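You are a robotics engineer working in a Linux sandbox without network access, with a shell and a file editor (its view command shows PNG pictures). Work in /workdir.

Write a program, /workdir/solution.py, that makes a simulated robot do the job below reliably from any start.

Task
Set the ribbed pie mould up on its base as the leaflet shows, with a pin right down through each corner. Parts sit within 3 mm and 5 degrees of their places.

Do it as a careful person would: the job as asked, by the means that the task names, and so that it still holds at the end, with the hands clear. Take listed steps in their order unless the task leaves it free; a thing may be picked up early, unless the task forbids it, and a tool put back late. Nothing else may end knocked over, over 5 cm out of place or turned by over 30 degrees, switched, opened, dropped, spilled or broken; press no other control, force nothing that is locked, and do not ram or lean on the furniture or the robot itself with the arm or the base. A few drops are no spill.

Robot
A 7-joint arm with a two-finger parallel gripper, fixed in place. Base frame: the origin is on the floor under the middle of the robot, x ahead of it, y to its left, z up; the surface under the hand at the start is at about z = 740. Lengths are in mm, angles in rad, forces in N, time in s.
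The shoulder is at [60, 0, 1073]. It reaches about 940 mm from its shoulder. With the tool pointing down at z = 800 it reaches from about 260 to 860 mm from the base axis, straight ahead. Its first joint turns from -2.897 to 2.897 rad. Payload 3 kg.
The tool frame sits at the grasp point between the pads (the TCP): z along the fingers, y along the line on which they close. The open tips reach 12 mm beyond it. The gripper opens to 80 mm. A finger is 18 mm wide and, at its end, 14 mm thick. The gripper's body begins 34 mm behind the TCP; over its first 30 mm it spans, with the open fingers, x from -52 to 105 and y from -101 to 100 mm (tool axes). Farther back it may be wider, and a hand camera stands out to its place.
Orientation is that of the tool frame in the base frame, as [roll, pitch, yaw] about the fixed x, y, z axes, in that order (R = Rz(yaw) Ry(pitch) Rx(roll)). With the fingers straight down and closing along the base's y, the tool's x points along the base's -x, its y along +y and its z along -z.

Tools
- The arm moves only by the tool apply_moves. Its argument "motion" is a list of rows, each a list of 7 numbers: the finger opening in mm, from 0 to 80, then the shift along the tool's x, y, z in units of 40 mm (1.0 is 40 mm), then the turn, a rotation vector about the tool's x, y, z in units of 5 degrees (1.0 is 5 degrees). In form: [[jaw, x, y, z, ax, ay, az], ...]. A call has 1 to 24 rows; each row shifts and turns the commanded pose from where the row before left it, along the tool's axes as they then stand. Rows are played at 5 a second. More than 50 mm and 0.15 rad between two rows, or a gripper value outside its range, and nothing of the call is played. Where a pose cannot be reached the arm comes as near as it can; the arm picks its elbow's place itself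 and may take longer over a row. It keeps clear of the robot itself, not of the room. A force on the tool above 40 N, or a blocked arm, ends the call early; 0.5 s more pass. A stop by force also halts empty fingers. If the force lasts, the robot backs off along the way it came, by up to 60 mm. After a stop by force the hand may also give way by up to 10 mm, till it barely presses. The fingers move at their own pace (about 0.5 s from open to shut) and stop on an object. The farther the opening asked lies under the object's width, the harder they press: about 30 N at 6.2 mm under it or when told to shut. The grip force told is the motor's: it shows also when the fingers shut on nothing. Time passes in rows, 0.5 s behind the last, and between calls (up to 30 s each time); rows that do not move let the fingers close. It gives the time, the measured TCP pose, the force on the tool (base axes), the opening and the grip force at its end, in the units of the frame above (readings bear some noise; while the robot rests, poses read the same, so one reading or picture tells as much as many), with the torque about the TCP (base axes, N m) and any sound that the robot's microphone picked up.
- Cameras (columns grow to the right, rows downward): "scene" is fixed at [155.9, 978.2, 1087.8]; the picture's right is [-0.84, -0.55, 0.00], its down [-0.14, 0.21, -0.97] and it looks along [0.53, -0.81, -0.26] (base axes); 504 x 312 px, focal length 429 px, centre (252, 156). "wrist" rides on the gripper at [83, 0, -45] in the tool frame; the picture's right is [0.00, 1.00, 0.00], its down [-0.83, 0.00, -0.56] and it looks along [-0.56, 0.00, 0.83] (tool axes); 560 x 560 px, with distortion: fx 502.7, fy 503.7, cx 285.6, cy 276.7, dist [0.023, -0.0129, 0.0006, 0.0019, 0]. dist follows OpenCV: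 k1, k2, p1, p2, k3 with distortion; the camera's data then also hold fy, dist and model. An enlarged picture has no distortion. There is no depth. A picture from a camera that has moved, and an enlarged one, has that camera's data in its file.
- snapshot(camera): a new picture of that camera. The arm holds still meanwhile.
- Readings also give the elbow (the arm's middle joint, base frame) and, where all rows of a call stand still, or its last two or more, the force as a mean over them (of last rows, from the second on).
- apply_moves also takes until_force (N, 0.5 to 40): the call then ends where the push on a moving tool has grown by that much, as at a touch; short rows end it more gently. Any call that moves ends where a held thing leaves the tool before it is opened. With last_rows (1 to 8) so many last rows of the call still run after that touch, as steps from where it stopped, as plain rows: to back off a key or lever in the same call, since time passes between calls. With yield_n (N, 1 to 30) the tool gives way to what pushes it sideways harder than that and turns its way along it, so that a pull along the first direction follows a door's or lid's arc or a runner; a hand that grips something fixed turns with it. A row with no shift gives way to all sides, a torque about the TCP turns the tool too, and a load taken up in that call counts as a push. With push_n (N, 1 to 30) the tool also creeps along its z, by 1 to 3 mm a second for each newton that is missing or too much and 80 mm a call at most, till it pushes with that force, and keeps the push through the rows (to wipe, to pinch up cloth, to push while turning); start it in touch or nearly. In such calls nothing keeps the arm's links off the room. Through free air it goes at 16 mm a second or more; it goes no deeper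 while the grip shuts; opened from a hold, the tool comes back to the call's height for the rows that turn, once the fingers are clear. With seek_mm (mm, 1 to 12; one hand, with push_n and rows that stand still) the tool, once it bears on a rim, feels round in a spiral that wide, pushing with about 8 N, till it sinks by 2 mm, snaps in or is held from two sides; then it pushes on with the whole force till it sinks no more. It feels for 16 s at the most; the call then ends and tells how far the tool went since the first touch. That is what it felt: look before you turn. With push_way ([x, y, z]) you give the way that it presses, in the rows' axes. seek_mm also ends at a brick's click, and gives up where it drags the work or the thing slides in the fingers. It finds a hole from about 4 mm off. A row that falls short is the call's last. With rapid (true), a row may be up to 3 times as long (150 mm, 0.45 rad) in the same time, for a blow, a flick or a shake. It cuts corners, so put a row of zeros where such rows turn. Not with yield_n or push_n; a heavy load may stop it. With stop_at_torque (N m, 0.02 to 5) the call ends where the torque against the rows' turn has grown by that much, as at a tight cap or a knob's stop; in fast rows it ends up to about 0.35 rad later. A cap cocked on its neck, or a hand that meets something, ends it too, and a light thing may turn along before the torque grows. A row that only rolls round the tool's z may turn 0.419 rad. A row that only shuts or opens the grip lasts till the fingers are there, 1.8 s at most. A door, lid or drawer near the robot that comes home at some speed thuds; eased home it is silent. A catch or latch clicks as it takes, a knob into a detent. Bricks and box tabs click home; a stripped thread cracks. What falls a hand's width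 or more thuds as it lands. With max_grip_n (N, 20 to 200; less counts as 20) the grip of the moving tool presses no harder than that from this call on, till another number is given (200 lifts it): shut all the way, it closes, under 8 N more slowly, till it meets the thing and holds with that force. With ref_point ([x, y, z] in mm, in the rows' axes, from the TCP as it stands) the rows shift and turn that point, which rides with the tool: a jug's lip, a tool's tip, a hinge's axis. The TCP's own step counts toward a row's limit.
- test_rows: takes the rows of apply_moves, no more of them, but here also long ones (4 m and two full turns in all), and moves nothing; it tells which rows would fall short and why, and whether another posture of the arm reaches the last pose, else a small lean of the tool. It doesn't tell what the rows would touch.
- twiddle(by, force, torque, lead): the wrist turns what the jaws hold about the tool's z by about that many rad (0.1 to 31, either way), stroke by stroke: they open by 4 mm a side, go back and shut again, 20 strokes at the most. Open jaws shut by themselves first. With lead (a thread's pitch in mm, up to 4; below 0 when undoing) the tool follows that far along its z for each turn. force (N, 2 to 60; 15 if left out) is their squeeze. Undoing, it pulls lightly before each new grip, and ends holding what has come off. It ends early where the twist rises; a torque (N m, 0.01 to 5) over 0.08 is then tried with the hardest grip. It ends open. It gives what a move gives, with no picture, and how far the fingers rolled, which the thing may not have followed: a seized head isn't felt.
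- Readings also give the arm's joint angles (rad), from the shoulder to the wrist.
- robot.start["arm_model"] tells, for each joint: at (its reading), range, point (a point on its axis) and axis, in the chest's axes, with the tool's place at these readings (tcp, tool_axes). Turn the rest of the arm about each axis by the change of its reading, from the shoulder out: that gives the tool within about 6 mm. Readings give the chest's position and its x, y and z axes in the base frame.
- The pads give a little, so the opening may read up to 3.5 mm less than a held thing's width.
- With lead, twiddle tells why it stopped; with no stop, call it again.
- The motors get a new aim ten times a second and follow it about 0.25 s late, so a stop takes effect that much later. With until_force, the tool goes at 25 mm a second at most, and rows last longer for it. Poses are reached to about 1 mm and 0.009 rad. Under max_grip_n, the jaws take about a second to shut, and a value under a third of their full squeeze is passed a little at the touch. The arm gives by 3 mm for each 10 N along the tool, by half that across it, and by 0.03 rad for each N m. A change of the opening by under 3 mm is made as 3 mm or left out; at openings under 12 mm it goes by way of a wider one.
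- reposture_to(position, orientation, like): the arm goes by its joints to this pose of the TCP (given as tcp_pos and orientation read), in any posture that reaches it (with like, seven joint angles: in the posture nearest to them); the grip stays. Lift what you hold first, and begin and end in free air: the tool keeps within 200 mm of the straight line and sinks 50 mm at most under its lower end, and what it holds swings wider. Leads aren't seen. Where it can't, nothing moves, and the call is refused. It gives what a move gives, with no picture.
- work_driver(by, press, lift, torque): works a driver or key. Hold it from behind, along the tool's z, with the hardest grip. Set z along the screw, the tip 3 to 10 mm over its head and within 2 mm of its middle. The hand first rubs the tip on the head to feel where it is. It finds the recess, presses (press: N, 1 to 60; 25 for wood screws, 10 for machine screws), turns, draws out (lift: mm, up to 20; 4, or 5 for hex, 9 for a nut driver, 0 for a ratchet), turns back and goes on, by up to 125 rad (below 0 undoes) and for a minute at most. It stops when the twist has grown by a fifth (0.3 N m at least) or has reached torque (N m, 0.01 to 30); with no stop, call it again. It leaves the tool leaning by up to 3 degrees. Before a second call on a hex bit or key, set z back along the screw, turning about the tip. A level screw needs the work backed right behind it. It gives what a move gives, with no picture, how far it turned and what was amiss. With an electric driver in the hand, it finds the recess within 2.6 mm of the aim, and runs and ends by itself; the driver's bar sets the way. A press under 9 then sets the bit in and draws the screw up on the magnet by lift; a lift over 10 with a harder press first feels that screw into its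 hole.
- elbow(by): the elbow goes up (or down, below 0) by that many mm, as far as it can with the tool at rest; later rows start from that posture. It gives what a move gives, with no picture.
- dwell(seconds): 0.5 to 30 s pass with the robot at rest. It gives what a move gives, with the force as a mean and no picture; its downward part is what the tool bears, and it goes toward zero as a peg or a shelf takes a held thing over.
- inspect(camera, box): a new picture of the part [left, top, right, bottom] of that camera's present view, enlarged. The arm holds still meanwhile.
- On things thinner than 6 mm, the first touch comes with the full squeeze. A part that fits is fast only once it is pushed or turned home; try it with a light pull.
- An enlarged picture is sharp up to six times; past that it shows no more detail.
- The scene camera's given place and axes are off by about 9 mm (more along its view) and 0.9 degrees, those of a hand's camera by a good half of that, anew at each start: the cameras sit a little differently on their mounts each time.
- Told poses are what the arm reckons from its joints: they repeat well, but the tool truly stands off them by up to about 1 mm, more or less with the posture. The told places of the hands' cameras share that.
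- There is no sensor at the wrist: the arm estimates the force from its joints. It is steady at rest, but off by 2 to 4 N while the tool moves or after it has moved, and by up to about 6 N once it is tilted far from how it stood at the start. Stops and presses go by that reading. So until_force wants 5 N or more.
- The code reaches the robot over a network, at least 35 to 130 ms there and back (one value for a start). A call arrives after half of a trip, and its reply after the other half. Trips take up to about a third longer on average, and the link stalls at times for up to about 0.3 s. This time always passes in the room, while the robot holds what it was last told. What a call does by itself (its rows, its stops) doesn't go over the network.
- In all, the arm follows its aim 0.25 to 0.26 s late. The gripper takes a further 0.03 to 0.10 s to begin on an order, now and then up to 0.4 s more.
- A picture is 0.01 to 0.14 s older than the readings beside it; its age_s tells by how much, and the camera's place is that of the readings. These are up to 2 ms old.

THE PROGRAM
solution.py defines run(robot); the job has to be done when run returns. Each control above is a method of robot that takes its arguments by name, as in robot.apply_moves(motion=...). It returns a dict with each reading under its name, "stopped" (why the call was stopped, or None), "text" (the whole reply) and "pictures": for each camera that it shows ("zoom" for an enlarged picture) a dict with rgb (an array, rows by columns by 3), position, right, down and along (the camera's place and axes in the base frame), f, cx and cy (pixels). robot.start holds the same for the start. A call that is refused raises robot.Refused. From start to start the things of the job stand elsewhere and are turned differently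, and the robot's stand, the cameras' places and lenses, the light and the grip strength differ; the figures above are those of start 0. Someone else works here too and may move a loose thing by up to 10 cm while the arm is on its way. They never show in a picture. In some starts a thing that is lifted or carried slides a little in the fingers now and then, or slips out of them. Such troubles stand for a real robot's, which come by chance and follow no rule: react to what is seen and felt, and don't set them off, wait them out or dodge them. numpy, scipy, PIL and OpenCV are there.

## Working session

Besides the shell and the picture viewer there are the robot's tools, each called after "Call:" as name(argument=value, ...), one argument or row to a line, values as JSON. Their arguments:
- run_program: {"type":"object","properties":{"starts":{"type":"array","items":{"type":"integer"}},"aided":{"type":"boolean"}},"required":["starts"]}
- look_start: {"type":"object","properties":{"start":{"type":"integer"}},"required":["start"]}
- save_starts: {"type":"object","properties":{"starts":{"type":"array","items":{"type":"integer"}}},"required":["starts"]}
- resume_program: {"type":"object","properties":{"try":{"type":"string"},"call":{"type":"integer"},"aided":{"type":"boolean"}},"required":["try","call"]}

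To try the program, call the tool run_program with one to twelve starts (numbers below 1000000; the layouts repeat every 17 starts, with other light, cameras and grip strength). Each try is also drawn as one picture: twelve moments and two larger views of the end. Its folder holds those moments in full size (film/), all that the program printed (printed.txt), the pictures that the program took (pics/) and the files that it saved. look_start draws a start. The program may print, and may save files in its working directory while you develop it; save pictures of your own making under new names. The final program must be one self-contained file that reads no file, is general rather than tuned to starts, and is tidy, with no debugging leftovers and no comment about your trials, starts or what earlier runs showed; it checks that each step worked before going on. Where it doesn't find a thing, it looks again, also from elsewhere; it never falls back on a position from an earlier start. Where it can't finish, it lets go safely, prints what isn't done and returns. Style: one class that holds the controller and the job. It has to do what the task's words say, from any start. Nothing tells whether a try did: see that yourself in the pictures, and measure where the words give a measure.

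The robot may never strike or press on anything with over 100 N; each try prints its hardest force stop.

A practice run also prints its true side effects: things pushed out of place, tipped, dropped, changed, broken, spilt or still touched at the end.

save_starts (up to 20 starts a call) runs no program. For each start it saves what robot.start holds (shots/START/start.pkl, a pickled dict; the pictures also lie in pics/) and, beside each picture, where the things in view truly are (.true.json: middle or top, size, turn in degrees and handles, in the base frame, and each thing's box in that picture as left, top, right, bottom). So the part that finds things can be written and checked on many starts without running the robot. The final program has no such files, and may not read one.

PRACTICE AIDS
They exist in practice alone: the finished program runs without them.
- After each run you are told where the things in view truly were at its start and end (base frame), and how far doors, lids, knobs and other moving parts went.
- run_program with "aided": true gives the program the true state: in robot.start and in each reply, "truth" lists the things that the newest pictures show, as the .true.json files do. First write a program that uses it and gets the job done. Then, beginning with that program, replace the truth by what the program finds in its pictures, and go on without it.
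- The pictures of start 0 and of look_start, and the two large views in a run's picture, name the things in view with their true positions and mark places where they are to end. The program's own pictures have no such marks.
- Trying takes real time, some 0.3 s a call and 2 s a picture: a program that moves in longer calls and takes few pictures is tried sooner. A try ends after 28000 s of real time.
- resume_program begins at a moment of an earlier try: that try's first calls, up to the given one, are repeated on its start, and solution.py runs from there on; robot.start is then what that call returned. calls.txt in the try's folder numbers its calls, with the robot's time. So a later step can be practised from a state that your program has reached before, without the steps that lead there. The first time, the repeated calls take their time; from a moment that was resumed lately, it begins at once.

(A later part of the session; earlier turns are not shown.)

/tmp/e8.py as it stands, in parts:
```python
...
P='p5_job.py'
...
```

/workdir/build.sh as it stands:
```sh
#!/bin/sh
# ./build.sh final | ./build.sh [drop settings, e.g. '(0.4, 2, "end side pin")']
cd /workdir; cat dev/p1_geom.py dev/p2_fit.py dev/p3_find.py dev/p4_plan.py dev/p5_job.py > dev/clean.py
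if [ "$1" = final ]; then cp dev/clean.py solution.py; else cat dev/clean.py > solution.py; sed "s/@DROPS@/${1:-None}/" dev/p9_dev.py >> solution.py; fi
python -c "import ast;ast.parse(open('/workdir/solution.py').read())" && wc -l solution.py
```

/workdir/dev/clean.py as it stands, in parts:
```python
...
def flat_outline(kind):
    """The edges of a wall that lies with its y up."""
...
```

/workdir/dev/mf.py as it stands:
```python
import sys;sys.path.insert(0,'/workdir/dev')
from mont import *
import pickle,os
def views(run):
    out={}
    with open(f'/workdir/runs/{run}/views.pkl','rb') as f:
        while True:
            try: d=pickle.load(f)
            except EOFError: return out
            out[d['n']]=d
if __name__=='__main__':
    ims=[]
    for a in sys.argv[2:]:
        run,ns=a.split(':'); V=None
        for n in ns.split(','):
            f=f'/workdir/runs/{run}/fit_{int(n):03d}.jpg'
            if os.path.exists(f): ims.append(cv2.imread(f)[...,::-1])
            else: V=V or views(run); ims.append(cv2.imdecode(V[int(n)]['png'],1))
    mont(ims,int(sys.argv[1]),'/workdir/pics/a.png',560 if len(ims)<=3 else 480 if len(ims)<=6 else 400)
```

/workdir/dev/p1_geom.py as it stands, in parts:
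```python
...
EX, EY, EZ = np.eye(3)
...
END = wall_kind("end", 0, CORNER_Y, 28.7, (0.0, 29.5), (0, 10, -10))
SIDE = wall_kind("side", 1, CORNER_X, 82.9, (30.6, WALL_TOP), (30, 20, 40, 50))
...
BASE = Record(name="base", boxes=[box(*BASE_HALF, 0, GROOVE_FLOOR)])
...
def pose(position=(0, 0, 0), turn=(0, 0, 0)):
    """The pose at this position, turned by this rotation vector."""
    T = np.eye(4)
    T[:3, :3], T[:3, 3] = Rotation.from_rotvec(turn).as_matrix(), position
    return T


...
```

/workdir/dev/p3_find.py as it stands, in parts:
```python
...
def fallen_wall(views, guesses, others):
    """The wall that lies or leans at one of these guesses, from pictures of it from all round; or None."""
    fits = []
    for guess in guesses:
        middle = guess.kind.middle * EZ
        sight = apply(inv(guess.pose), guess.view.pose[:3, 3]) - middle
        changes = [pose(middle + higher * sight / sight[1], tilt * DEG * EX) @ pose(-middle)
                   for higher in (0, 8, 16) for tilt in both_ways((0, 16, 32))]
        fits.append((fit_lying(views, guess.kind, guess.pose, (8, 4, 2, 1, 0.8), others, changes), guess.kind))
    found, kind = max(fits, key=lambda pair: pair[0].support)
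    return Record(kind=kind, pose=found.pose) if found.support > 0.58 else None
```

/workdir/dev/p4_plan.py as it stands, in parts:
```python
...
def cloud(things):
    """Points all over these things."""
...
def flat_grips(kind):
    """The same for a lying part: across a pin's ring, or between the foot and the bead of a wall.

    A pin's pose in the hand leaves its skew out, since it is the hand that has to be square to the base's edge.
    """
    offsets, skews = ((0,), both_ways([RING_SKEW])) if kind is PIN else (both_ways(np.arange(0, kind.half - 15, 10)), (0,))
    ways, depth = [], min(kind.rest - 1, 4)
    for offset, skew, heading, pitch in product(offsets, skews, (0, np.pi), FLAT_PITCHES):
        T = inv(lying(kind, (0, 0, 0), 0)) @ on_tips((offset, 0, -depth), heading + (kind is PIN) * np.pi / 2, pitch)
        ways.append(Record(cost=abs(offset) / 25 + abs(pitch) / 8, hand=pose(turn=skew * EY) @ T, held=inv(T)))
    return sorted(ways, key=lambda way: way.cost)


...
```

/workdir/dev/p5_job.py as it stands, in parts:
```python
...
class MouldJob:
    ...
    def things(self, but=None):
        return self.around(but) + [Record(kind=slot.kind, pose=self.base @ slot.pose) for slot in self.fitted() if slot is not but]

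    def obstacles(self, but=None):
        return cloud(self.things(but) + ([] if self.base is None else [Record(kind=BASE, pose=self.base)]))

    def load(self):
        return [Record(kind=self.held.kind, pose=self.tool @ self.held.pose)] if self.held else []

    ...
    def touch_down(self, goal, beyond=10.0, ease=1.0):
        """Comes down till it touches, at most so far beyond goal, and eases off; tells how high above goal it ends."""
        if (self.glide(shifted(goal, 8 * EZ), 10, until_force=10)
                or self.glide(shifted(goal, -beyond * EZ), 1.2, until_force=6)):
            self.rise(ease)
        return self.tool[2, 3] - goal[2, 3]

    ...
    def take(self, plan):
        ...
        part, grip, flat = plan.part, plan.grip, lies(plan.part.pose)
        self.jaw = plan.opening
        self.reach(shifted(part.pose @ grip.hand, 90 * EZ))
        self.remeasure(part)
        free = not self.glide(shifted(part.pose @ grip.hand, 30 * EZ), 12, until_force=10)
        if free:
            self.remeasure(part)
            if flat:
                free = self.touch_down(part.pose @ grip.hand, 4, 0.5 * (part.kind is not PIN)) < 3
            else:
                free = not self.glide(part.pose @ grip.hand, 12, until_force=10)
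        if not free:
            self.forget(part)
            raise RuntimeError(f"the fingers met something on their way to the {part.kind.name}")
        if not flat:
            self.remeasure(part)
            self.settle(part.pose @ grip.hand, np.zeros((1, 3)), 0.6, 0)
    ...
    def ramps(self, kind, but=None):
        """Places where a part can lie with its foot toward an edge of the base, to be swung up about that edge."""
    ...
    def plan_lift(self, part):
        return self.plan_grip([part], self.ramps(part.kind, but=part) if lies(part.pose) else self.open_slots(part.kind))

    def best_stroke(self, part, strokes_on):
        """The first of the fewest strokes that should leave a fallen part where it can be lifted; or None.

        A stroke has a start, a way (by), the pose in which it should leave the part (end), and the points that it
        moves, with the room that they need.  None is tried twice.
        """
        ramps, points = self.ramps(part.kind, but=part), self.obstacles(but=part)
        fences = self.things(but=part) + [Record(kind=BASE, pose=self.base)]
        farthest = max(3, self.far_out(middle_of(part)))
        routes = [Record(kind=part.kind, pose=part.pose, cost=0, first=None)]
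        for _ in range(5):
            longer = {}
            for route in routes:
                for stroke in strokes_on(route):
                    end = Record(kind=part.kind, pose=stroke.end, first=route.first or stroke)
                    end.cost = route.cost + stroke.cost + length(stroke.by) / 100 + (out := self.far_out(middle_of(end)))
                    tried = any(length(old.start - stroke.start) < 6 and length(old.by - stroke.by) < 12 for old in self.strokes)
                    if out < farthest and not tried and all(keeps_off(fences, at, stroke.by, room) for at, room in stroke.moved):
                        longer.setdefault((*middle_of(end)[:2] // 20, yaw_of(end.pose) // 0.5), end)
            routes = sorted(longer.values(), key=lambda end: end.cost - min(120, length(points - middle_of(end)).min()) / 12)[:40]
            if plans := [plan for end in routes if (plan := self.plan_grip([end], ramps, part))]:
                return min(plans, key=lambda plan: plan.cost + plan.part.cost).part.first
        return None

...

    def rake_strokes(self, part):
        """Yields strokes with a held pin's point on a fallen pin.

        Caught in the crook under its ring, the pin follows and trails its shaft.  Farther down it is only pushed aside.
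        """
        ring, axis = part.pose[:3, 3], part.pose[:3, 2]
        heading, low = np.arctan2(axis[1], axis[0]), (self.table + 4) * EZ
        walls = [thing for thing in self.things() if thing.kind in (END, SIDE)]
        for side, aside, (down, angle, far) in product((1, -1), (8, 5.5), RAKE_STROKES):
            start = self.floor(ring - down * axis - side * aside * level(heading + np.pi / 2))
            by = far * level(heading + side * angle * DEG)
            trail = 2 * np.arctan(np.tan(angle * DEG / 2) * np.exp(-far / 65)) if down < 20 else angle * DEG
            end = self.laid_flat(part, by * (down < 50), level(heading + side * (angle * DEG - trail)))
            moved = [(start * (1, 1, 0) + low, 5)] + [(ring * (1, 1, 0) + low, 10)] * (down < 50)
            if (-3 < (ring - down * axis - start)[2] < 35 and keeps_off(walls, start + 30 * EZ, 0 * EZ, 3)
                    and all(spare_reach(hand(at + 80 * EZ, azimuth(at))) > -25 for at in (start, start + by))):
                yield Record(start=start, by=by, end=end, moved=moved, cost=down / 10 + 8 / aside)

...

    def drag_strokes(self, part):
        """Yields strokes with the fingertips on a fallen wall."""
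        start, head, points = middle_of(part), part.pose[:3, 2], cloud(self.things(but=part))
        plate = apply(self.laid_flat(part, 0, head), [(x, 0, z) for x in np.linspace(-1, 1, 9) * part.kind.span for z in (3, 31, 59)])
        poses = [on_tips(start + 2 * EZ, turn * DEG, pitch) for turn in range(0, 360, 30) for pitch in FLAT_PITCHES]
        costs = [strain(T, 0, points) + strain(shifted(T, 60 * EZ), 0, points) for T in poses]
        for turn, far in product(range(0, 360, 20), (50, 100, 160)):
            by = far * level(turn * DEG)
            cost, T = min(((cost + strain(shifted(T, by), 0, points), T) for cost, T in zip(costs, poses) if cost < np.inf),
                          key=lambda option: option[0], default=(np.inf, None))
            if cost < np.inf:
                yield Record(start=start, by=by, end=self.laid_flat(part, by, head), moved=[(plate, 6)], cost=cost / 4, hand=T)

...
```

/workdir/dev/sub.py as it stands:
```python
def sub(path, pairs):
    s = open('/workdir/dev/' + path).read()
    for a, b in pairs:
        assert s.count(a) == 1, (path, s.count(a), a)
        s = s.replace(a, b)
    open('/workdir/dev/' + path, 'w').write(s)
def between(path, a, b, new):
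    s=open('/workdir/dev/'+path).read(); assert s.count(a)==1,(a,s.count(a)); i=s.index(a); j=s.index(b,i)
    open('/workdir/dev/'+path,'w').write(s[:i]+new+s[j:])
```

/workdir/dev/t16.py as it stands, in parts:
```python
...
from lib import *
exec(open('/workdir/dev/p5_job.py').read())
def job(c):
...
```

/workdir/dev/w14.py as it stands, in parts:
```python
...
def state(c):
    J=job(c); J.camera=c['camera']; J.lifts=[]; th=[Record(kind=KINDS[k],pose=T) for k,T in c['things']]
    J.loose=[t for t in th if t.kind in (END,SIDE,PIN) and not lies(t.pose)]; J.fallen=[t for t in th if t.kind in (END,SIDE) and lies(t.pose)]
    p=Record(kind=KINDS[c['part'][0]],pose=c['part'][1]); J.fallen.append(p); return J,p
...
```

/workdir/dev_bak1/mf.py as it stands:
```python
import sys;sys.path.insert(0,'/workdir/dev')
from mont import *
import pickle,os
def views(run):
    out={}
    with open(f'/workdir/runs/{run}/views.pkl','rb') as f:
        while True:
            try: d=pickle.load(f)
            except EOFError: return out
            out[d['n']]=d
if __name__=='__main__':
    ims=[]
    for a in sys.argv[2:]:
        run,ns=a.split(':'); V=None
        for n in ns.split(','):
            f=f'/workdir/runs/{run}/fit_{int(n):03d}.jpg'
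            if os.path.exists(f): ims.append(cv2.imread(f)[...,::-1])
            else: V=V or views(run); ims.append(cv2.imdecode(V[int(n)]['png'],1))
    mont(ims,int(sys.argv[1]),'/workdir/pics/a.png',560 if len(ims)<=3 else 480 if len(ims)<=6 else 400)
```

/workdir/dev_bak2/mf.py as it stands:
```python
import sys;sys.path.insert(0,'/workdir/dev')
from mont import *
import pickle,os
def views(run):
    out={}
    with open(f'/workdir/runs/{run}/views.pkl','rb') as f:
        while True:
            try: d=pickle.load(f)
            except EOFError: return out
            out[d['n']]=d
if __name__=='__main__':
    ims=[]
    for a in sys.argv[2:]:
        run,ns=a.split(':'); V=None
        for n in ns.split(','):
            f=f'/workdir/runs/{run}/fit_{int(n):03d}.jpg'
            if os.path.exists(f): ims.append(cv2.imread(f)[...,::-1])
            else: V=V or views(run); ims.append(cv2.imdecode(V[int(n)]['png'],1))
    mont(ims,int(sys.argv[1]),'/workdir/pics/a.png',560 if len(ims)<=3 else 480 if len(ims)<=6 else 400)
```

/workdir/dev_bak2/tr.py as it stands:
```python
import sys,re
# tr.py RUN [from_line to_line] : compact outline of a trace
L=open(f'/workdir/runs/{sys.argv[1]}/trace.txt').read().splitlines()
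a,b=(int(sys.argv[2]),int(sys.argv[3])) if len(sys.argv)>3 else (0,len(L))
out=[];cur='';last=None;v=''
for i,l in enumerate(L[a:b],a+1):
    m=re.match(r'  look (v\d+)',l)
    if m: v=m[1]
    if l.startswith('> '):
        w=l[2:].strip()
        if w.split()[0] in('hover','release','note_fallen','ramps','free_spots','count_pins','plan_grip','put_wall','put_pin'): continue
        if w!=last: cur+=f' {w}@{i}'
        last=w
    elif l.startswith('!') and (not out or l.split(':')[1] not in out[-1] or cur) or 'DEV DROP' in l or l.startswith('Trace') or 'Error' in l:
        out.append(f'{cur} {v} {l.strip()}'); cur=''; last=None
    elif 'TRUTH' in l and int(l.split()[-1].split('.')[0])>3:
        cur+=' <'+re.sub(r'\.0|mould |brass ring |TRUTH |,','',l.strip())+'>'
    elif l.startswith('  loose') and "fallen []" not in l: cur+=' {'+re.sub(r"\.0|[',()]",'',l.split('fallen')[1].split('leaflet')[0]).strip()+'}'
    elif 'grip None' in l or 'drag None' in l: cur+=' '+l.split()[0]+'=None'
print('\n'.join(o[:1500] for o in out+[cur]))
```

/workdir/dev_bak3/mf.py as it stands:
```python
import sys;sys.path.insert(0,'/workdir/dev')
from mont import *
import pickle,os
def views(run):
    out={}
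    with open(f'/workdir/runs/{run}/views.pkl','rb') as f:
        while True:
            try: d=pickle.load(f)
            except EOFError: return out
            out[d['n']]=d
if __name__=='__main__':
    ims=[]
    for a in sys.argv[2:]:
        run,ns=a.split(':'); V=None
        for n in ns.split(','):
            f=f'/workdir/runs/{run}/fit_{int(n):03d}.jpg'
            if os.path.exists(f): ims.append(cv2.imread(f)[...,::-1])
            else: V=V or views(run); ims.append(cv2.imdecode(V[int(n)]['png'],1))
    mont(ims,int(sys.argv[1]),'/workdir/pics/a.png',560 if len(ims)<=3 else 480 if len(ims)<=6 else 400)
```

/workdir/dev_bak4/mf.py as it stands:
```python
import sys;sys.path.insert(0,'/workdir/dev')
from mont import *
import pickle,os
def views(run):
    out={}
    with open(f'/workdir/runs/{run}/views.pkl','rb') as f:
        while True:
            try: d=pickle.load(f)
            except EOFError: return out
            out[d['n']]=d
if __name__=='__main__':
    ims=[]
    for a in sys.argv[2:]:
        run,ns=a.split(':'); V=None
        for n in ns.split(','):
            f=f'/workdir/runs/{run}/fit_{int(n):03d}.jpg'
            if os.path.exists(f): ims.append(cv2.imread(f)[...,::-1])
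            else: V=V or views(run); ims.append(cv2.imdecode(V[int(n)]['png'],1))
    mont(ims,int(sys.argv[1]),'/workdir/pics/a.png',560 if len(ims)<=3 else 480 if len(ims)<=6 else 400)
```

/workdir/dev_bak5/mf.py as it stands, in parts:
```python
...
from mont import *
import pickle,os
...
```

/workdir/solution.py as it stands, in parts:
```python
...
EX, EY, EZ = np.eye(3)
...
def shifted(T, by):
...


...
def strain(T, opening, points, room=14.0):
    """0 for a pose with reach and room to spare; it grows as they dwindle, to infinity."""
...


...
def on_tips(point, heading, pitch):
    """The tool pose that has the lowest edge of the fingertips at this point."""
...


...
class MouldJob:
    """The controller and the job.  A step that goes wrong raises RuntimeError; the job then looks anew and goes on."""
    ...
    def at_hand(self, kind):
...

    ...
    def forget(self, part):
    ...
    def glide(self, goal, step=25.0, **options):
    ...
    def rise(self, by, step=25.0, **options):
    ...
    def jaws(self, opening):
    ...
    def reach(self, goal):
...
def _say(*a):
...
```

View /workdir/pics/a.png

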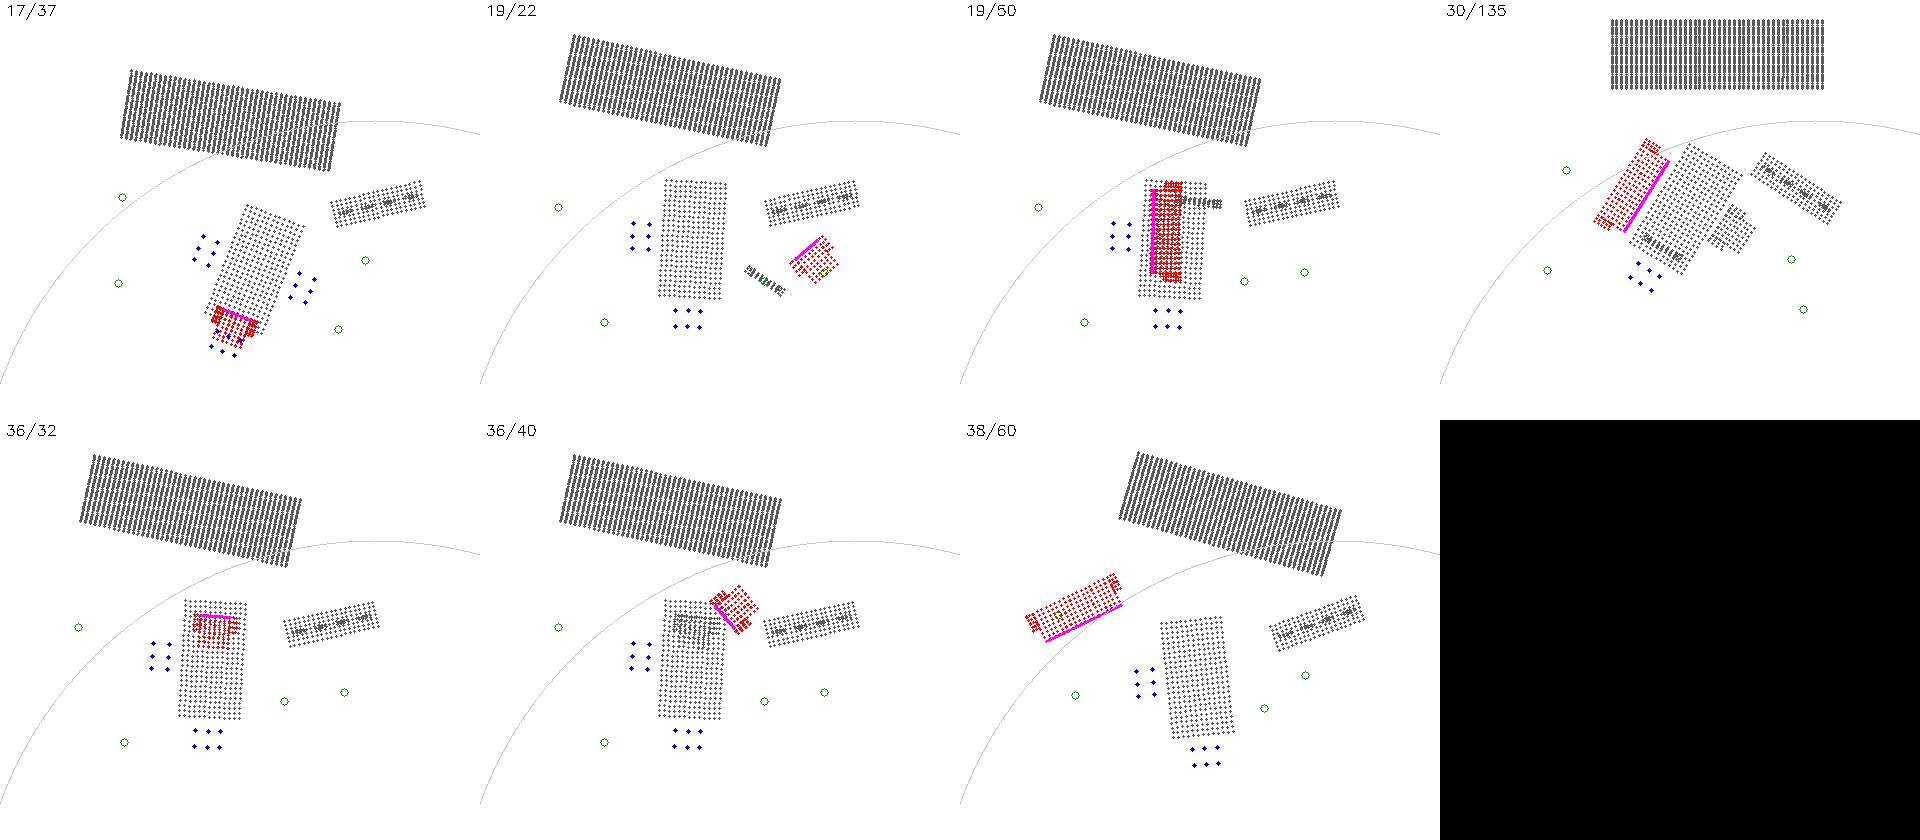

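```bash
cd /workdir && cat > /tmp/e3.py <<'E'
exec(open('/workdir/dev/sub.py').read())
sub('p4_plan.py', [("min(kind.rest - 1, 4)", "min(kind.rest - 1, 2.5)")])
sub('p5_job.py', [
("self.touch_down(part.pose @ grip.hand, 4, 0.5", "self.touch_down(part.pose @ grip.hand, 5, 0.5"),
("""        ramps, points = self.ramps(part.kind, but=part), self.obstacles(but=part)
        fences = self.things(but=part) + [Record(kind=BASE, pose=self.base)]
""", """        ramps, others, points = self.ramps(part.kind, but=part), self.things(but=part), self.obstacles(but=part)
        fences = others + [Record(kind=BASE, pose=self.base)]
"""),
("for stroke in strokes_on(route):", "for stroke in strokes_on(route, others):"),
("def rake_strokes(self, part):", "def rake_strokes(self, part, others):"),
("walls = [thing for thing in self.things() if thing.kind in (END, SIDE)]\n        for side", "walls = [thing for thing in others if thing.kind in (END, SIDE)]\n        for side"),
("def drag_strokes(self, part):", "def drag_strokes(self, part, others):"),
("part.pose[:3, 2], cloud(self.things(but=part))", "part.pose[:3, 2], cloud(others)"),
])
sub('p3_find.py', [
("""    found, kind = max(fits, key=lambda pair: pair[0].support)
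    return Record(kind=kind, pose=found.pose) if found.support > 0.58 else None""",
"""    scores = [found.hits.sum() / max(len(found.hits), 1.5 * len(flat_outline(kind)(300 * EY))) for found, kind in fits]
    found, kind = fits[np.argmax(scores)]
    return Record(kind=kind, pose=found.pose) if max(scores) > 0.58 else None"""),
])
E
python /tmp/e3.py && cd dev && cat > w15.py <<'E'
from w14 import *
def one(c):
    J,p=state(c); t=time.time(); out=[]
    for k in range(5):
        if pl:=J.plan_lift(p): out.append('LIFT %.0f'%pl.cost); break
        b=J.best_stroke(p,J.drag_strokes)
        if not b: out.append('NONE'); break
        J.strokes.append(b); J.fallen=[q for q in J.fallen if q is not p]; p=Record(kind=p.kind,pose=b.end); J.fallen.append(p); out.append(str(rr(b.by[:2],0)))
    return f"{c['name']} {' '.join(out)} t{time.time()-t:.0f}"
if __name__=='__main__':
    with Pool(2) as P: print('\n'.join(P.map(one,[c for c in pickle.load(open('wstates.pkl','rb')) if c['name'] in sys.argv or len(sys.argv)==1],1)))
E
time python w15.py
```

```text
17/37 [28.0, 158.0] LIFT 0 t3
18/37 LIFT 2 t1
18/45 LIFT 1 t1
19/22 [-25.0, -43.0] LIFT 0 t2
19/50 [-28.0, 158.0] LIFT 0 t3
19/58 LIFT 12 t1
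21/35 LIFT 0 t1
30/135 [-9.0, 49.0] LIFT 5 t7
31/55 LIFT 5 t1
34/51 LIFT 1 t1
36/32 LIFT 4 t1
36/40 NONE t1
36/58 LIFT 1 t1
36/66 LIFT 9 t1
38/60 [-100.0, 0.0] LIFT 0 t4
40/36 LIFT 10 t1
real	0m15.316s
user	0m28.147s
sys	0m0.286s
```

```bash
cd /workdir && cat > dev/x8.py <<'E'

_survey = MouldJob.survey
def survey(J):
    first = not J.homes
    _survey(J)
    if first:
        rng = np.random.default_rng(int(J.base[0, 3] * 10))
        for kind in (END, SIDE):
            wall = J.at_hand(kind)[rng.integers(2)]
            ways = [(s * wall.pose[:3, 1]) for s in rng.permutation([1, -1])]
            pts = J.obstacles(wall)
            opts = [(strain(T, 0, pts) + strain(shifted(T, 50 * w), 0, pts), T, w) for w in ways for h in (0, np.pi)
                    for T in [on_tips(wall.pose[:3, 3] + 50 * EZ - 22 * w, np.arctan2(w[1], w[0]) + h, 0)]]
            c, T, w = min(opts, key=lambda o: o[0])
            if c < np.inf:
                J.jaws(0.0); J.reach(shifted(T, 60 * EZ)); J.glide(T); J.glide(shifted(T, 38 * w), 8); J.rise(100); J.forget(wall); _say('** TOPPLED', kind.name)
        J.last_seen = None; _survey(J)
MouldJob.survey = survey
E
./build.sh && python dev/names.py && cat dev/x8.py >> solution.py
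```

```text
2129 solution.py
undefined []
unused ['_', '__init__']
self undefined set() unused {'run', '__init__'}
long lines [656, 1032, 1906]
```

Call:
run_program(
  starts=[0,1,2,5,8,10],
  aided=true,
)

```text
start 0: the program ran to its end; ended at 1902 s after 801 calls; force stops 6, the hardest at 40 N; side effects: pm side0 is still touched; picture: runs/035_start0/film.png
truly, at the start (base frame, mm): mould base middle [560.0, 241.0, 744.0], turned -21.0 degrees; mould end middle [440.0, 73.0, 771.0], turned -92.0 degrees; mould side middle [533.0, 512.0, 771.0], turned -56.0 degrees; mould end middle [580.0, 19.0, 771.0], turned -94.0 degrees; mould side middle [705.0, 503.0, 771.0], turned -89.0 degrees; brass ring pin middle [675.0, 61.0, 790.0], turned -77.0 degrees; brass ring pin middle [686.0, 18.0, 790.0], turned -77.0 degrees; brass ring pin middle [695.0, -26.0, 790.0], turned -77.0 degrees; brass ring pin middle [706.0, -70.0, 790.0], turned -77.0 degrees
truly, at the end (base frame, mm): mould base middle [568.0, 240.0, 744.0], turned -22.0 degrees; mould end middle [441.0, 74.0, 771.0], turned -93.0 degrees; mould side middle [430.0, 322.0, 746.0], turned 70.0 degrees; mould side middle [705.0, 503.0, 771.0], turned -89.0 degrees; brass ring pin middle [675.0, 61.0, 790.0], turned -77.0 degrees; brass ring pin middle [686.0, 18.0, 790.0], turned -77.0 degrees; brass ring pin middle [695.0, -26.0, 790.0], turned -77.0 degrees; brass ring pin middle [706.0, -70.0, 790.0], turned -77.0 degrees; pin holder middle [690.0, -6.0, 758.0], turned -77.0 degrees
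Setback: the side is not where it was.
Setback: the part jammed on its way up.
Setback: the side is not where it was.
Setback: the side is not where it was.
Setback: the side is not where it was.
Setback: the side is not where it was.
Setback: the side is not where it was.
Setback: the fingers met something on their way to the side.
Setback: the fingers met something on their way to the side.
Setback: the side is not where it was.
Setback: the side is not where it was.
Setback: the fingers did not close on the side.
Setback: the part jammed on its way up.
Setback: the side is not where it was.
Setback: the side is not where it was.
EXC KeyError('dev call cap')
SCORE 0/8 worst [260.8, 88.0, 90.0]
dev drops 0

start 1: the program ran to its end; ended at 982 s after 573 calls; force stops 0; side effects: none; picture: runs/035_start1/film.png
truly, at the start (base frame, mm): mould base middle [619.0, 313.0, 744.0], turned -155.0 degrees; mould end middle [695.0, 57.0, 771.0], turned -92.0 degrees; mould side middle [533.0, 570.0, 771.0], turned -88.0 degrees; mould end middle [556.0, 115.0, 771.0], turned -51.0 degrees; mould side middle [677.0, 538.0, 771.0], turned -85.0 degrees; brass ring pin middle [810.0, 168.0, 790.0], turned -77.0 degrees; brass ring pin middle [821.0, 124.0, 790.0], turned -77.0 degrees; brass ring pin middle [830.0, 80.0, 790.0], turned -77.0 degrees; brass ring pin middle [841.0, 36.0, 790.0], turned -77.0 degrees
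truly, at the end (base frame, mm): mould base middle [618.0, 314.0, 744.0], turned -155.0 degrees; mould end middle [623.0, 243.0, 771.0], turned -155.0 degrees; mould side middle [533.0, 570.0, 771.0], turned -88.0 degrees; mould end middle [536.0, 277.0, 774.0], turned 114.0 degrees; mould side middle [677.0, 538.0, 771.0], turned -85.0 degrees; brass ring pin middle [810.0, 168.0, 790.0], turned -77.0 degrees; brass ring pin middle [821.0, 124.0, 790.0], turned -77.0 degrees; brass ring pin middle [830.0, 80.0, 790.0], turned -77.0 degrees; brass ring pin middle [841.0, 36.0, 790.0], turned -77.0 degrees; pin holder middle [825.0, 101.0, 758.0], turned -77.0 degrees; leaflet middle [1056.0, 293.0, 873.0], turned -89.0 degrees
Setback: the end is not where it was.
Setback: the end is not where it was.
Setback: the end is not where it was.
Setback: the end is not where it was.
Setback: the end is not where it was.
Setback: the end is not where it was.
Setback: the end is not where it was.
Setback: the end is not where it was.
Setback: the end is not where it was.
Setback: the end is not where it was.
Setback: the end is not where it was.
Setback: the end is not where it was.
Setback: the end is not where it was.
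Setback: the end is not where it was.
Setback: the end is not where it was.
Setback: the end is not where it was.
Not done: 1 end(s), 2 side(s), 4 pin(s) not in place.
SCORE 1/8 worst [310.3, 90.0, 2.0]
dev drops 0

start 2: the program ran to its end; ended at 816 s after 462 calls; force stops 0; side effects: none; picture: runs/035_start2/film.png
truly, at the start (base frame, mm): mould base middle [620.0, 324.0, 744.0], turned 177.0 degrees; mould end middle [536.0, 180.0, 771.0], turned -123.0 degrees; mould side middle [455.0, 500.0, 771.0], turned -54.0 degrees; mould end middle [555.0, 60.0, 771.0], turned -64.0 degrees; mould side middle [683.0, 592.0, 771.0], turned -113.0 degrees; brass ring pin middle [676.0, 153.0, 790.0], turned -78.0 degrees; brass ring pin middle [686.0, 109.0, 790.0], turned -78.0 degrees; brass ring pin middle [695.0, 65.0, 790.0], turned -78.0 degrees; brass ring pin middle [706.0, 22.0, 790.0], turned -78.0 degrees; pin holder middle [690.0, 86.0, 758.0], turned -78.0 degrees
truly, at the end (base frame, mm): mould base middle [620.0, 324.0, 744.0], turned 177.0 degrees; mould end middle [531.0, 329.0, 774.0], turned -94.0 degrees; mould side middle [623.0, 360.0, 774.0], turned -3.0 degrees; mould end middle [710.0, 318.0, 774.0], turned 86.0 degrees; mould side middle [618.0, 288.0, 774.0], turned -3.0 degrees; brass ring pin middle [707.0, 283.0, 787.0], turned -3.0 degrees; brass ring pin middle [712.0, 355.0, 787.0], turned -3.0 degrees; brass ring pin middle [528.0, 293.0, 787.0], turned -3.0 degrees; brass ring pin middle [533.0, 365.0, 787.0], turned -3.0 degrees; pin holder middle [690.0, 87.0, 758.0], turned -78.0 degrees; leaflet middle [943.0, 361.0, 873.0], turned -102.0 degrees
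Setback: the side is not where it was.
The mould is set up.
SCORE 8/8 worst [1.3, 1.0, 2.0]
dev drops 0

start 5: the program ran to its end; ended at 526 s after 318 calls; force stops 0; side effects: none; picture: runs/035_start5/film.png
truly, at the start (base frame, mm): mould base middle [542.0, 292.0, 744.0], turned 134.0 degrees; mould end middle [502.0, 79.0, 771.0], turned -98.0 degrees; mould side middle [557.0, 590.0, 771.0], turned -105.0 degrees; mould end middle [647.0, 69.0, 771.0], turned -86.0 degrees; mould side middle [645.0, 601.0, 771.0], turned -84.0 degrees; brass ring pin middle [779.0, 129.0, 790.0], turned -117.0 degrees; brass ring pin middle [759.0, 89.0, 790.0], turned -117.0 degrees; brass ring pin middle [738.0, 49.0, 790.0], turned -117.0 degrees; brass ring pin middle [718.0, 9.0, 790.0], turned -117.0 degrees; pin holder middle [747.0, 69.0, 758.0], turned -117.0 degrees
truly, at the end (base frame, mm): mould base middle [543.0, 292.0, 744.0], turned 134.0 degrees; mould end middle [606.0, 227.0, 774.0], turned 43.0 degrees; mould side middle [570.0, 316.0, 774.0], turned -47.0 degrees; mould end middle [481.0, 358.0, 774.0], turned -138.0 degrees; mould side middle [518.0, 267.0, 774.0], turned -46.0 degrees; brass ring pin middle [580.0, 201.0, 787.0], turned 133.0 degrees; brass ring pin middle [507.0, 381.0, 787.0], turned -46.0 degrees; brass ring pin middle [631.0, 251.0, 787.0], turned -46.0 degrees; brass ring pin middle [455.0, 332.0, 787.0], turned 134.0 degrees; pin holder middle [748.0, 69.0, 758.0], turned -118.0 degrees
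The mould is set up.
SCORE 8/8 worst [1.5, 2.0, 2.0]
dev drops 0

start 8: the program ran to its end; ended at 1682 s after 801 calls; force stops 0; side effects: pm pin2 is still touched; picture: runs/035_start8/film.png
truly, at the start (base frame, mm): mould base middle [698.0, 116.0, 744.0], turned -21.0 degrees; mould end middle [428.0, 34.0, 771.0], turned -103.0 degrees; mould side middle [561.0, 373.0, 771.0], turned -86.0 degrees; mould end middle [515.0, -53.0, 771.0], turned -98.0 degrees; mould side middle [640.0, 419.0, 771.0], turned -82.0 degrees; brass ring pin middle [712.0, -43.0, 790.0], turned -86.0 degrees; brass ring pin middle [716.0, -88.0, 790.0], turned -86.0 degrees; brass ring pin middle [718.0, -133.0, 790.0], turned -86.0 degrees; brass ring pin middle [722.0, -177.0, 790.0], turned -86.0 degrees; pin holder middle [716.0, -111.0, 758.0], turned -86.0 degrees
truly, at the end (base frame, mm): mould base middle [692.0, 100.0, 744.0], turned -18.0 degrees; mould end middle [606.0, 127.0, 774.0], turned -108.0 degrees; mould side middle [681.0, 66.0, 774.0], turned 163.0 degrees; mould end middle [778.0, 72.0, 774.0], turned -107.0 degrees; mould side middle [703.0, 134.0, 774.0], turned -18.0 degrees; brass ring pin middle [712.0, -43.0, 790.0], turned -86.0 degrees; brass ring pin middle [716.0, -88.0, 790.0], turned -86.0 degrees; brass ring pin middle [718.0, -129.0, 894.0], turned -86.0 degrees; brass ring pin middle [617.0, 161.0, 787.0], turned -18.0 degrees; pin holder middle [716.0, -111.0, 758.0], turned -86.0 degrees; leaflet middle [959.0, 136.0, 873.0], turned -88.0 degrees
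Setback: the side is not where it was.
Setback: the side is not where it was.
Setback: the side is not where it was.
Setback: the fingers did not get behind the side.
Setback: the side is not where it was.
Setback: the side is not where it was.
Setback: the side is not where it was.
Setback: the side is not where it was.
Setback: the pin slipped out of the fingers.
Setback: the pin slipped out of the fingers.
EXC KeyError('dev call cap')
SCORE 5/8 worst [176.5, 68.0, 3.0]
dev drops 0

start 10: the program ran to its end; ended at 1575 s after 779 calls; force stops 1, the hardest at 40 N; side effects: none; picture: runs/035_start10/film.png
truly, at the start (base frame, mm): mould base middle [698.0, 177.0, 744.0], turned -176.0 degrees; mould end middle [502.0, 3.0, 771.0], turned -74.0 degrees; mould side middle [565.0, 407.0, 771.0], turned -82.0 degrees; mould end middle [546.0, 124.0, 771.0], turned -93.0 degrees; mould side middle [648.0, 444.0, 771.0], turned -85.0 degrees; brass ring pin middle [680.0, -2.0, 790.0], turned -96.0 degrees; brass ring pin middle [677.0, -46.0, 790.0], turned -96.0 degrees; brass ring pin middle [668.0, -136.0, 790.0], turned -96.0 degrees
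truly, at the end (base frame, mm): mould base middle [698.0, 172.0, 744.0], turned -176.0 degrees; mould end middle [788.0, 177.0, 774.0], turned -86.0 degrees; mould side middle [697.0, 207.0, 774.0], turned -176.0 degrees; mould end middle [609.0, 166.0, 774.0], turned -86.0 degrees; mould side middle [702.0, 136.0, 774.0], turned 3.0 degrees; brass ring pin middle [612.0, 130.0, 787.0], turned -176.0 degrees; brass ring pin middle [791.0, 141.0, 787.0], turned 4.0 degrees; brass ring pin middle [786.0, 213.0, 787.0], turned -176.0 degrees; brass ring pin middle [606.0, 202.0, 787.0], turned -176.0 degrees; pin holder middle [673.0, -69.0, 758.0], turned -96.0 degrees; leaflet middle [1007.0, 185.0, 873.0], turned -88.0 degrees
Setback: the end slipped out of the fingers.
Setback: the side slipped out of the fingers.
Setback: the fingers met something on their way to the side.
Setback: the side is not where it was.
Setback: the side is not where it was.
Setback: the fingers met something on their way to the side.
Setback: the side is not where it was.
Setback: the side is not where it was.
Setback: the side slipped out of the fingers.
The mould is set up.
SCORE 8/8 worst [1.8, 1.0, 2.0]
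dev drops 0
```

```bash
cd /workdir && python dev/tr.py 035_start0 | cut -c1-420; echo; python dev/tr.py 035_start1 | cut -c1-420 | head -4; echo; python dev/tr.py 035_start2 | cut -c1-420;  echo; python dev/tr.py 035_start8 | cut -c1-420
```

```text
 calibrate@1 seek@55 survey@56 <end [401 75 746] -92 91> <side [563 532 746] -56 90> {[end [401 75 746] side [564 532 746]]} {[end [401 75 746] side [564 532 746]]} stand_up@151 take@152 swing_up@181 {[side [564 532 746]]} clear_away end@189 take@197 set_aside@212 stand_up@230 take@231 swing_up@259 clear_away side@266 <side [417 297 746] 68 90> v42 ! clear_away: the side is not where it was
 regroup@273 check@274 seek@280 {[side [417 297 746]]} grip=None drag side@307 seek@315 <side [425 346 746] 68 90> {[side [426 346 747]]} stand_up@341 take@342 swing_up@370 v53 ! swing_up: the part jammed on its way up
 regroup@376 check@379 <side [427 323 746] 67 90> seek@386 {[side [428 323 746]]} stand_up@411 take@412 swing_up@440 clear_away side@447 v61 ! clear_away: the side is not where it was
 regroup@453 check@454 seek@460 {[side [426 322 746]]} stand_up@485 take@486 swing_up@514 clear_away side@521 v69 ! clear_away: the side is not where it was
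 regroup@527 check@528 seek@534 {[side [426 322 746]]} drag side@557 seek@565 <side [435 369 746] 71 90> {[side [436 369 746]]} stand_up@591 take@592 swing_up@620 clear_away side@627 v81 ! clear_away: the side is not where it was
 regroup@633 check@634 seek@640 {[side [416 300 746]]} grip=None drag side@667 seek@675 <side [440 341 746] 66 90> {[side [441 341 747]]} stand_up@701 take@702 swing_up@730 clear_away side@737 v93 ! clear_away: the side is not where it was
 regroup@743 check@744 seek@750 {[side [425 323 746]]} drag side@773 seek@781 <side [391 374 746] 67 90> {[side [392 374 747]]} stand_up@807 take@808 swing_up@836 clear_away side@843 v105 ! clear_away: the side is not where it was
 regroup@849 check@850 seek@856 {[side [417 301 746]]} stand_up@881 take@882 v112 ! take: the fingers met something on their way to the side
 regroup@894 check@897 seek@903 {[side [416 301 746]]} stand_up@928 take@929 v119 ! take: the fingers met something on their way to the side
 regroup@941 check@944 seek@950 {[side [416 300 746]]} drag side@973 seek@981 <side [435 397 746] 71 90> {[side [435 397 746]]} stand_up@1007 take@1008 swing_up@1036 clear_away side@1043 v131 ! clear_away: the side is not where it was
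 regroup@1049 check@1050 seek@1056 {[side [418 300 746]]} drag side@1079 seek@1087 <side [408 348 746] 66 90> {[side [408 348 747]]} stand_up@1113 take@1114 swing_up@1142 clear_away side@1149 v143 ! clear_away: the side is not where it was
 regroup@1156 check@1157 seek@1163 {[side [420 299 746]]} drag side@1186 seek@1194 <side [385 269 746] 71 90> {[side [385 269 746]]} stand_up@1220 take@1221 v154 ! take: the fingers did not close on the side
 regroup@1233 check@1236 seek@1242 {[side [385 270 746]]} stand_up@1267 take@1268 swing_up@1295 v161 ! swing_up: the part jammed on its way up
 regroup@1301 check@1304 <side [422 300 746] 66 90> seek@1311 {[side [423 300 746]]} drag side@1334 seek@1342 <side [440 397 746] 66 90> {[side [441 397 747]]} stand_up@1368 take@1369 swing_up@1397 clear_away side@1404 v173 ! clear_away: the side is not where it was
 regroup@1410 check@1411 seek@1417 {[side [422 298 747]]} drag side@1440 seek@1448 <side [446 339 746] 66 90> {[side [446 339 746]]} stand_up@1474 take@1475 swing_up@1502 clear_away side@1509 v185 ! clear_away: the side is not where it was
 regroup@1515 check@1516 seek@1522 {[side [430 322 746]]} drag side@1545 v190 Traceback (most recent call last):
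 v190 if s.calls > 800: raise KeyError('dev call cap')
 v190 KeyError: 'dev call cap'


 calibrate@1 seek@55 survey@56 <end [736 56 746] -92 91> {[end [737 56 745]]} {[end [737 56 745]]} grip=None drag end@132 seek@140 <end [690 73 746] -92 91> {[end [691 73 745]]} stand_up@167 take@168 swing_up@196 pick end@204 take@212 check@258 seek@266 survey@267 pick end@288 v52 ! pick: the end is not where it was
 regroup@294 check@295 seek@303 survey@307 pick end@328 v64 ! pick: the end is not where it was
 regroup@334 check@335 seek@343 survey@347 pick end@369 v76 ! pick: the end is not where it was
 regroup@375 check@376 seek@384 survey@388 pick end@410 v88 ! pick: the end is not where it was

 calibrate@1 seek@55 survey@56 <side [425 479 746] -54 90> <end [589 77 746] -64 91> {[side [426 480 747] end [590 78 746]]} {[side [426 480 747] end [590 78 746]]} stand_up@152 take@153 swing_up@180 {[end [590 78 746]]} clear_away side@187 <side [463 361 746] -94 90> v35 ! clear_away: the side is not where it was
 regroup@194 check@195 {[end [590 78 746]]} seek@201 {[side [464 361 747] end [590 78 746]]} stand_up@226 take@227 swing_up@255 {[end [590 78 746]]} clear_away side@262 take@270 set_aside@284 grip=None drag=None make_room@306 clear_away end@307 take@316 set_aside@330 grip=None drag end@350 seek@358 <end [546 93 746] -64 91> {[end [547 94 747]]} stand_up@385 take@386 swing_up@414 pick end@421 take@430 check@471 pick e

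 calibrate@1 seek@55 survey@56 <end [387 43 746] -103 91> <side [676 424 746] -82 90> {[end [388 43 746] side [677 424 746]]} {[end [388 43 746] side [677 424 746]]} stand_up@151 take@152 swing_up@179 {[side [677 424 746]]} clear_away end@187 take@195 set_aside@209 stand_up@227 take@228 swing_up@256 clear_away side@264 <side [710 219 746] -18 90> v42 ! clear_away: the side is not where it was
 regroup@271 check@272 seek@278 {[side [711 218 747]]} grip=None drag side@305 seek@313 <side [736 260 746] -20 90> {[side [737 260 745]]} stand_up@339 take@340 swing_up@368 clear_away side@376 v54 ! clear_away: the side is not where it was
 regroup@382 check@383 seek@389 {[side [711 216 747]]} grip=None drag side@416 seek@424 <side [720 265 746] -18 90> {[side [721 265 745]]} stand_up@450 take@451 swing_up@479 clear_away side@487 <side [704 215 746] -17 90> v66 ! clear_away: the side is not where it was
 regroup@495 check@496 seek@502 {[side [704 214 747]]} grip=None drag side@529 seek@537 <side [714 262 746] -17 90> {[side [715 262 745]]} stand_up@563 take@564 v77 ! stand_up: the fingers did not get behind the side
 regroup@593 check@596 <side [731 289 746] -19 90> seek@603 {[side [732 288 745]]} stand_up@628 take@629 swing_up@657 clear_away side@665 v85 ! clear_away: the side is not where it was
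 regroup@671 check@672 seek@678 {[side [705 212 747]]} grip=None drag side@705 seek@713 <side [697 260 746] -17 90> {[side [698 261 746]]} stand_up@739 take@740 swing_up@768 clear_away side@776 <side [703 208 746] -18 90> v97 ! clear_away: the side is not where it was
 regroup@783 check@784 seek@790 {[side [703 207 747]]} grip=None drag side@817 seek@825 <side [711 252 746] -19 90> {[side [712 252 745]]} stand_up@851 take@852 swing_up@880 clear_away side@888 v109 ! clear_away: the side is not where it was
 regroup@895 check@896 seek@902 {[side [704 210 745]]} grip=None drag side@929 seek@937 <side [729 252 746] -19 90> {[side [730 252 746]]} stand_up@963 take@964 swing_up@992 clear_away side@1000 <side [725 200 746] -20 90> v121 ! clear_away: the side is not where it was
 regroup@1007 check@1008 seek@1014 {[side [725 198 747]]} grip=None drag side@1041 seek@1049 <side [735 247 746] -21 90> {[side [736 247 746]]} drag side@1073 seek@1081 <side [727 295 746] -21 90> {[side [728 295 745]]} stand_up@1107 take@1108 swing_up@1136 clear_away side@1144 take@1153 set_aside@1168 pick end@1182 take@1190 check@1232 pick end@1240 take@1247 check@1291 pick side@1301 take@1308 check@1349 pick side@
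 regroup@1532 check@1535 seek@1559 pick pin@1568 take@1578 v188 ! take: the pin slipped out of the fingers
 regroup@1593 check@1596 seek@1615 pick pin@1624 take@1634 v194 Traceback (most recent call last):
 v194 if s.calls > 800: raise KeyError('dev call cap')
 v194 KeyError: 'dev call cap'
```

```bash
cd /workdir && for r in 035_start0 035_start8; do grep -n -B7 -A6 "^> swing_up" runs/$r/trace.txt | grep -v "^--" | grep -E "swing_up|touch_down|glide<rise" | sed 's/ q \[.*\] / /; s/op [0-9.]*//' | cut -c1-140 | head -28; done; sed -n 288,294p runs/035_start1/trace.txt | cut -c1-200
```

```text
174-  #101 t199.4 glide<rise rows 3 [482.9, 110.1, 784.5] F [-1.4, 1.1, -1.1]   
175-  #102 t200.5 glide<rise rows 2 [482.8, 109.5, 834.6] F [-1.9, 1.4, -0.2]   
178-  #105 t208.0 glide<touch_down rows 6 [466.2, 65.1, 759.1] F [-0.2, 1.0, 0.1]   
179-  #106 t210.3 glide<touch_down rows 15 [465.9, 65.2, 752.5] F [-0.1, 1.0, 1.0]  STOP stopped in row 8: the force on the tool changed by 
180-  #107 t211.1 glide<rise rows 1 [466.0, 65.1, 753.6] F [-0.2, 0.9, 0.7]   
181:> swing_up    
182-  #108 t216.5 glide<swing_up rows 24 [483.4, 109.6, 753.5] F [-2.4, -0.9, 0.1]   
183-  #109 t219.8 glide<swing_up rows 16 [490.5, 128.2, 753.1] F [-1.9, 0.0, 0.1]  STOP stopped in row 13: the force on the tool changed by 
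184-  #110 t224.2 swing_up<stand_up rows 19 [491.8, 131.7, 776.0] F [-3.3, -2.1, 0.3]   
185-  #111 t228.8 swing_up<stand_up rows 20 [509.2, 177.6, 799.0] F [-1.8, 0.3, -0.1]   
187-  #113 t231.3 glide<rise rows 3 [506.0, 170.6, 858.6] F [-0.6, 0.1, 0.0]   
252-  #149 t295.7 glide<rise rows 4 [397.4, 304.1, 788.3] F [-1.1, 1.8, 0.7]   
253-  #150 t296.7 glide<rise rows 2 [397.8, 303.7, 837.1] F [-2.1, 1.0, -0.1]   
256-  #153 t304.3 glide<touch_down rows 6 [353.2, 320.9, 759.8] F [-1.4, 0.0, -0.4]   
257-  #154 t306.8 glide<touch_down rows 16 [353.3, 320.6, 752.2] F [-1.1, -0.2, 0.6]  STOP stopped in row 9: the force on the tool changed b
258-  #155 t307.6 glide<rise rows 1 [353.2, 320.7, 753.4] F [-0.9, -0.1, 0.0]   
259:> swing_up    
260-  #156 t312.4 glide<swing_up rows 24 [387.0, 308.2, 753.7] F [-0.8, 1.0, 0.0]  STOP stopped in row 21: the force on the tool changed by 
261-  #157 t316.9 swing_up<stand_up rows 19 [390.3, 307.2, 776.2] F [-5.1, 3.0, 1.2]   
262-  #158 t321.5 swing_up<stand_up rows 20 [437.6, 288.5, 804.3] F [-5.1, 0.6, 13.8]   
264-  #160 t323.8 glide<rise rows 3 [429.2, 290.8, 859.2] F [-2.2, 1.1, -1.2]   
363-  #205 t434.1 glide<rise rows 3 [429.9, 384.8, 785.1] F [-2.1, 2.2, 2.3]   
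364-  #206 t435.1 glide<rise rows 2 [430.3, 384.1, 835.3] F [0.1, 1.8, 0.6]   
367-  #209 t442.8 glide<touch_down rows 6 [364.0, 346.6, 758.6] F [-1.8, -0.3, 2.0]   
368-  #210 t445.1 glide<touch_down rows 15 [363.6, 346.1, 752.4] F [-3.5, -1.5, 4.4]  STOP stopped in row 9: the force on the tool changed b
369-  #211 t445.9 glide<rise rows 1 [363.9, 346.5, 753.4] F [-1.9, 0.1, 0.0]   
370:> swing_up    
371-  #212 t450.9 glide<swing_up rows 24 [397.2, 333.3, 753.4] F [-1.5, 0.9, 0.6]  STOP stopped in row 21: the force on the tool changed by 
172-  #99 t191.3 glide<rise rows 3 [738.4, 261.5, 784.5] F [0.0, -2.1, -0.5]   
173-  #100 t192.3 glide<rise rows 2 [738.1, 261.2, 833.6] F [1.5, -2.0, 0.6]   
176-  #103 t199.8 glide<touch_down rows 6 [746.8, 310.3, 760.2] F [0.5, -1.4, 1.0]   
177-  #104 t202.4 glide<touch_down rows 16 [746.5, 310.2, 753.4] F [0.5, -1.5, 1.9]  STOP stopped in row 10: the force on the tool changed b
178-  #105 t203.2 glide<rise rows 1 [746.4, 310.1, 754.6] F [1.0, -1.4, 1.4]   
179:> swing_up    
180-  #106 t208.6 glide<swing_up rows 24 [729.2, 265.6, 754.3] F [0.4, -0.3, 0.0]   
181-  #107 t211.9 glide<swing_up rows 16 [721.6, 245.9, 755.2] F [1.3, -0.4, 0.6]  STOP stopped in row 14: the force on the tool changed by 
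182-  #108 t216.3 swing_up<stand_up rows 19 [720.0, 240.8, 777.9] F [2.2, 4.8, 2.0]   
183-  #109 t220.8 swing_up<stand_up rows 20 [701.6, 194.8, 800.3] F [1.1, -0.4, 0.5]   
185-  #111 t223.0 glide<rise rows 3 [704.3, 202.4, 860.9] F [1.7, -2.2, 0.2]   
249-  #146 t282.1 glide<rise rows 3 [729.7, 264.6, 786.5] F [1.2, -1.3, -0.2]   
250-  #147 t283.3 glide<rise rows 3 [730.4, 264.7, 836.4] F [1.1, -0.9, 0.0]   
253-  #150 t290.9 glide<touch_down rows 6 [747.4, 310.4, 759.8] F [0.1, -1.6, 1.7]   
254-  #151 t293.4 glide<touch_down rows 15 [747.9, 310.3, 753.2] F [0.5, -1.8, 1.4]  STOP stopped in row 9: the force on the tool changed by
255-  #152 t294.1 glide<rise rows 1 [747.6, 310.2, 754.3] F [0.3, -1.3, 0.9]   
256:> swing_up    
257-  #153 t299.7 glide<swing_up rows 24 [730.2, 265.2, 754.6] F [0.7, -1.5, 1.1]   
258-  #154 t303.2 glide<swing_up rows 16 [721.5, 244.6, 754.5] F [0.7, 0.5, 0.7]  STOP stopped in row 15: the force on the tool changed by a
259-  #155 t307.6 swing_up<stand_up rows 19 [719.5, 240.6, 778.3] F [2.2, 3.7, 2.1]   
260-  #156 t312.1 swing_up<stand_up rows 20 [702.2, 193.7, 799.5] F [0.6, -0.3, 1.6]   
262-  #158 t314.3 glide<rise rows 3 [704.5, 201.4, 859.1] F [0.9, -1.1, -0.1]   
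361-  #201 t419.8 glide<rise rows 4 [727.1, 263.6, 786.1] F [1.7, -1.7, -0.8]   
362-  #202 t421.0 glide<rise rows 3 [726.7, 263.9, 836.1] F [0.7, -1.0, -0.3]   
365-  #205 t428.4 glide<touch_down rows 6 [743.4, 308.6, 759.4] F [0.8, -2.6, 1.8]   
366-  #206 t431.0 glide<touch_down rows 15 [744.5, 308.2, 753.3] F [-0.2, -2.2, 1.8]  STOP stopped in row 10: the force on the tool changed 
367-  #207 t431.8 glide<rise rows 1 [744.7, 308.0, 754.7] F [1.1, -1.3, -0.4]   
368:> swing_up    
> pick end
> plan_grip  
  grip ([624.0, 243.0, 789.0], [0.0, 0.0, 50.0], 'lean', [0.0, -0.0, 0.0], 'reach', 183.44, 'op', 23.6) cpu 0.1
  #169 t315.8 travel<look_from rows 15 [574.9, 215.1, 1041.9] F [-1.2, -0.7, 0.9] op 80.0 q [0.5, 0.2, -0.1, 1.8, 0.0, 1.3, -0.0]  
  look v52 #170
! pick: the end is not where it was
> regroup
```

```bash
cd /workdir && ls runs/035_start0/ | grep -v fit_; ls runs/035_start0/film | head -20; python dev/mf.py 3 035_start1:51,52 035_start0:42
```

```text
calls.txt
film
film.png
pics
printed.txt
solution.py
trace.txt
views.pkl
00_0s.png
01_50s.png
02_88s.png
03_182s.png
04_289s.png
05_410s.png
06_647s.png
07_855s.png
08_1057s.png
09_1318s.png
10_1541s.png
11_1902s.png
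```

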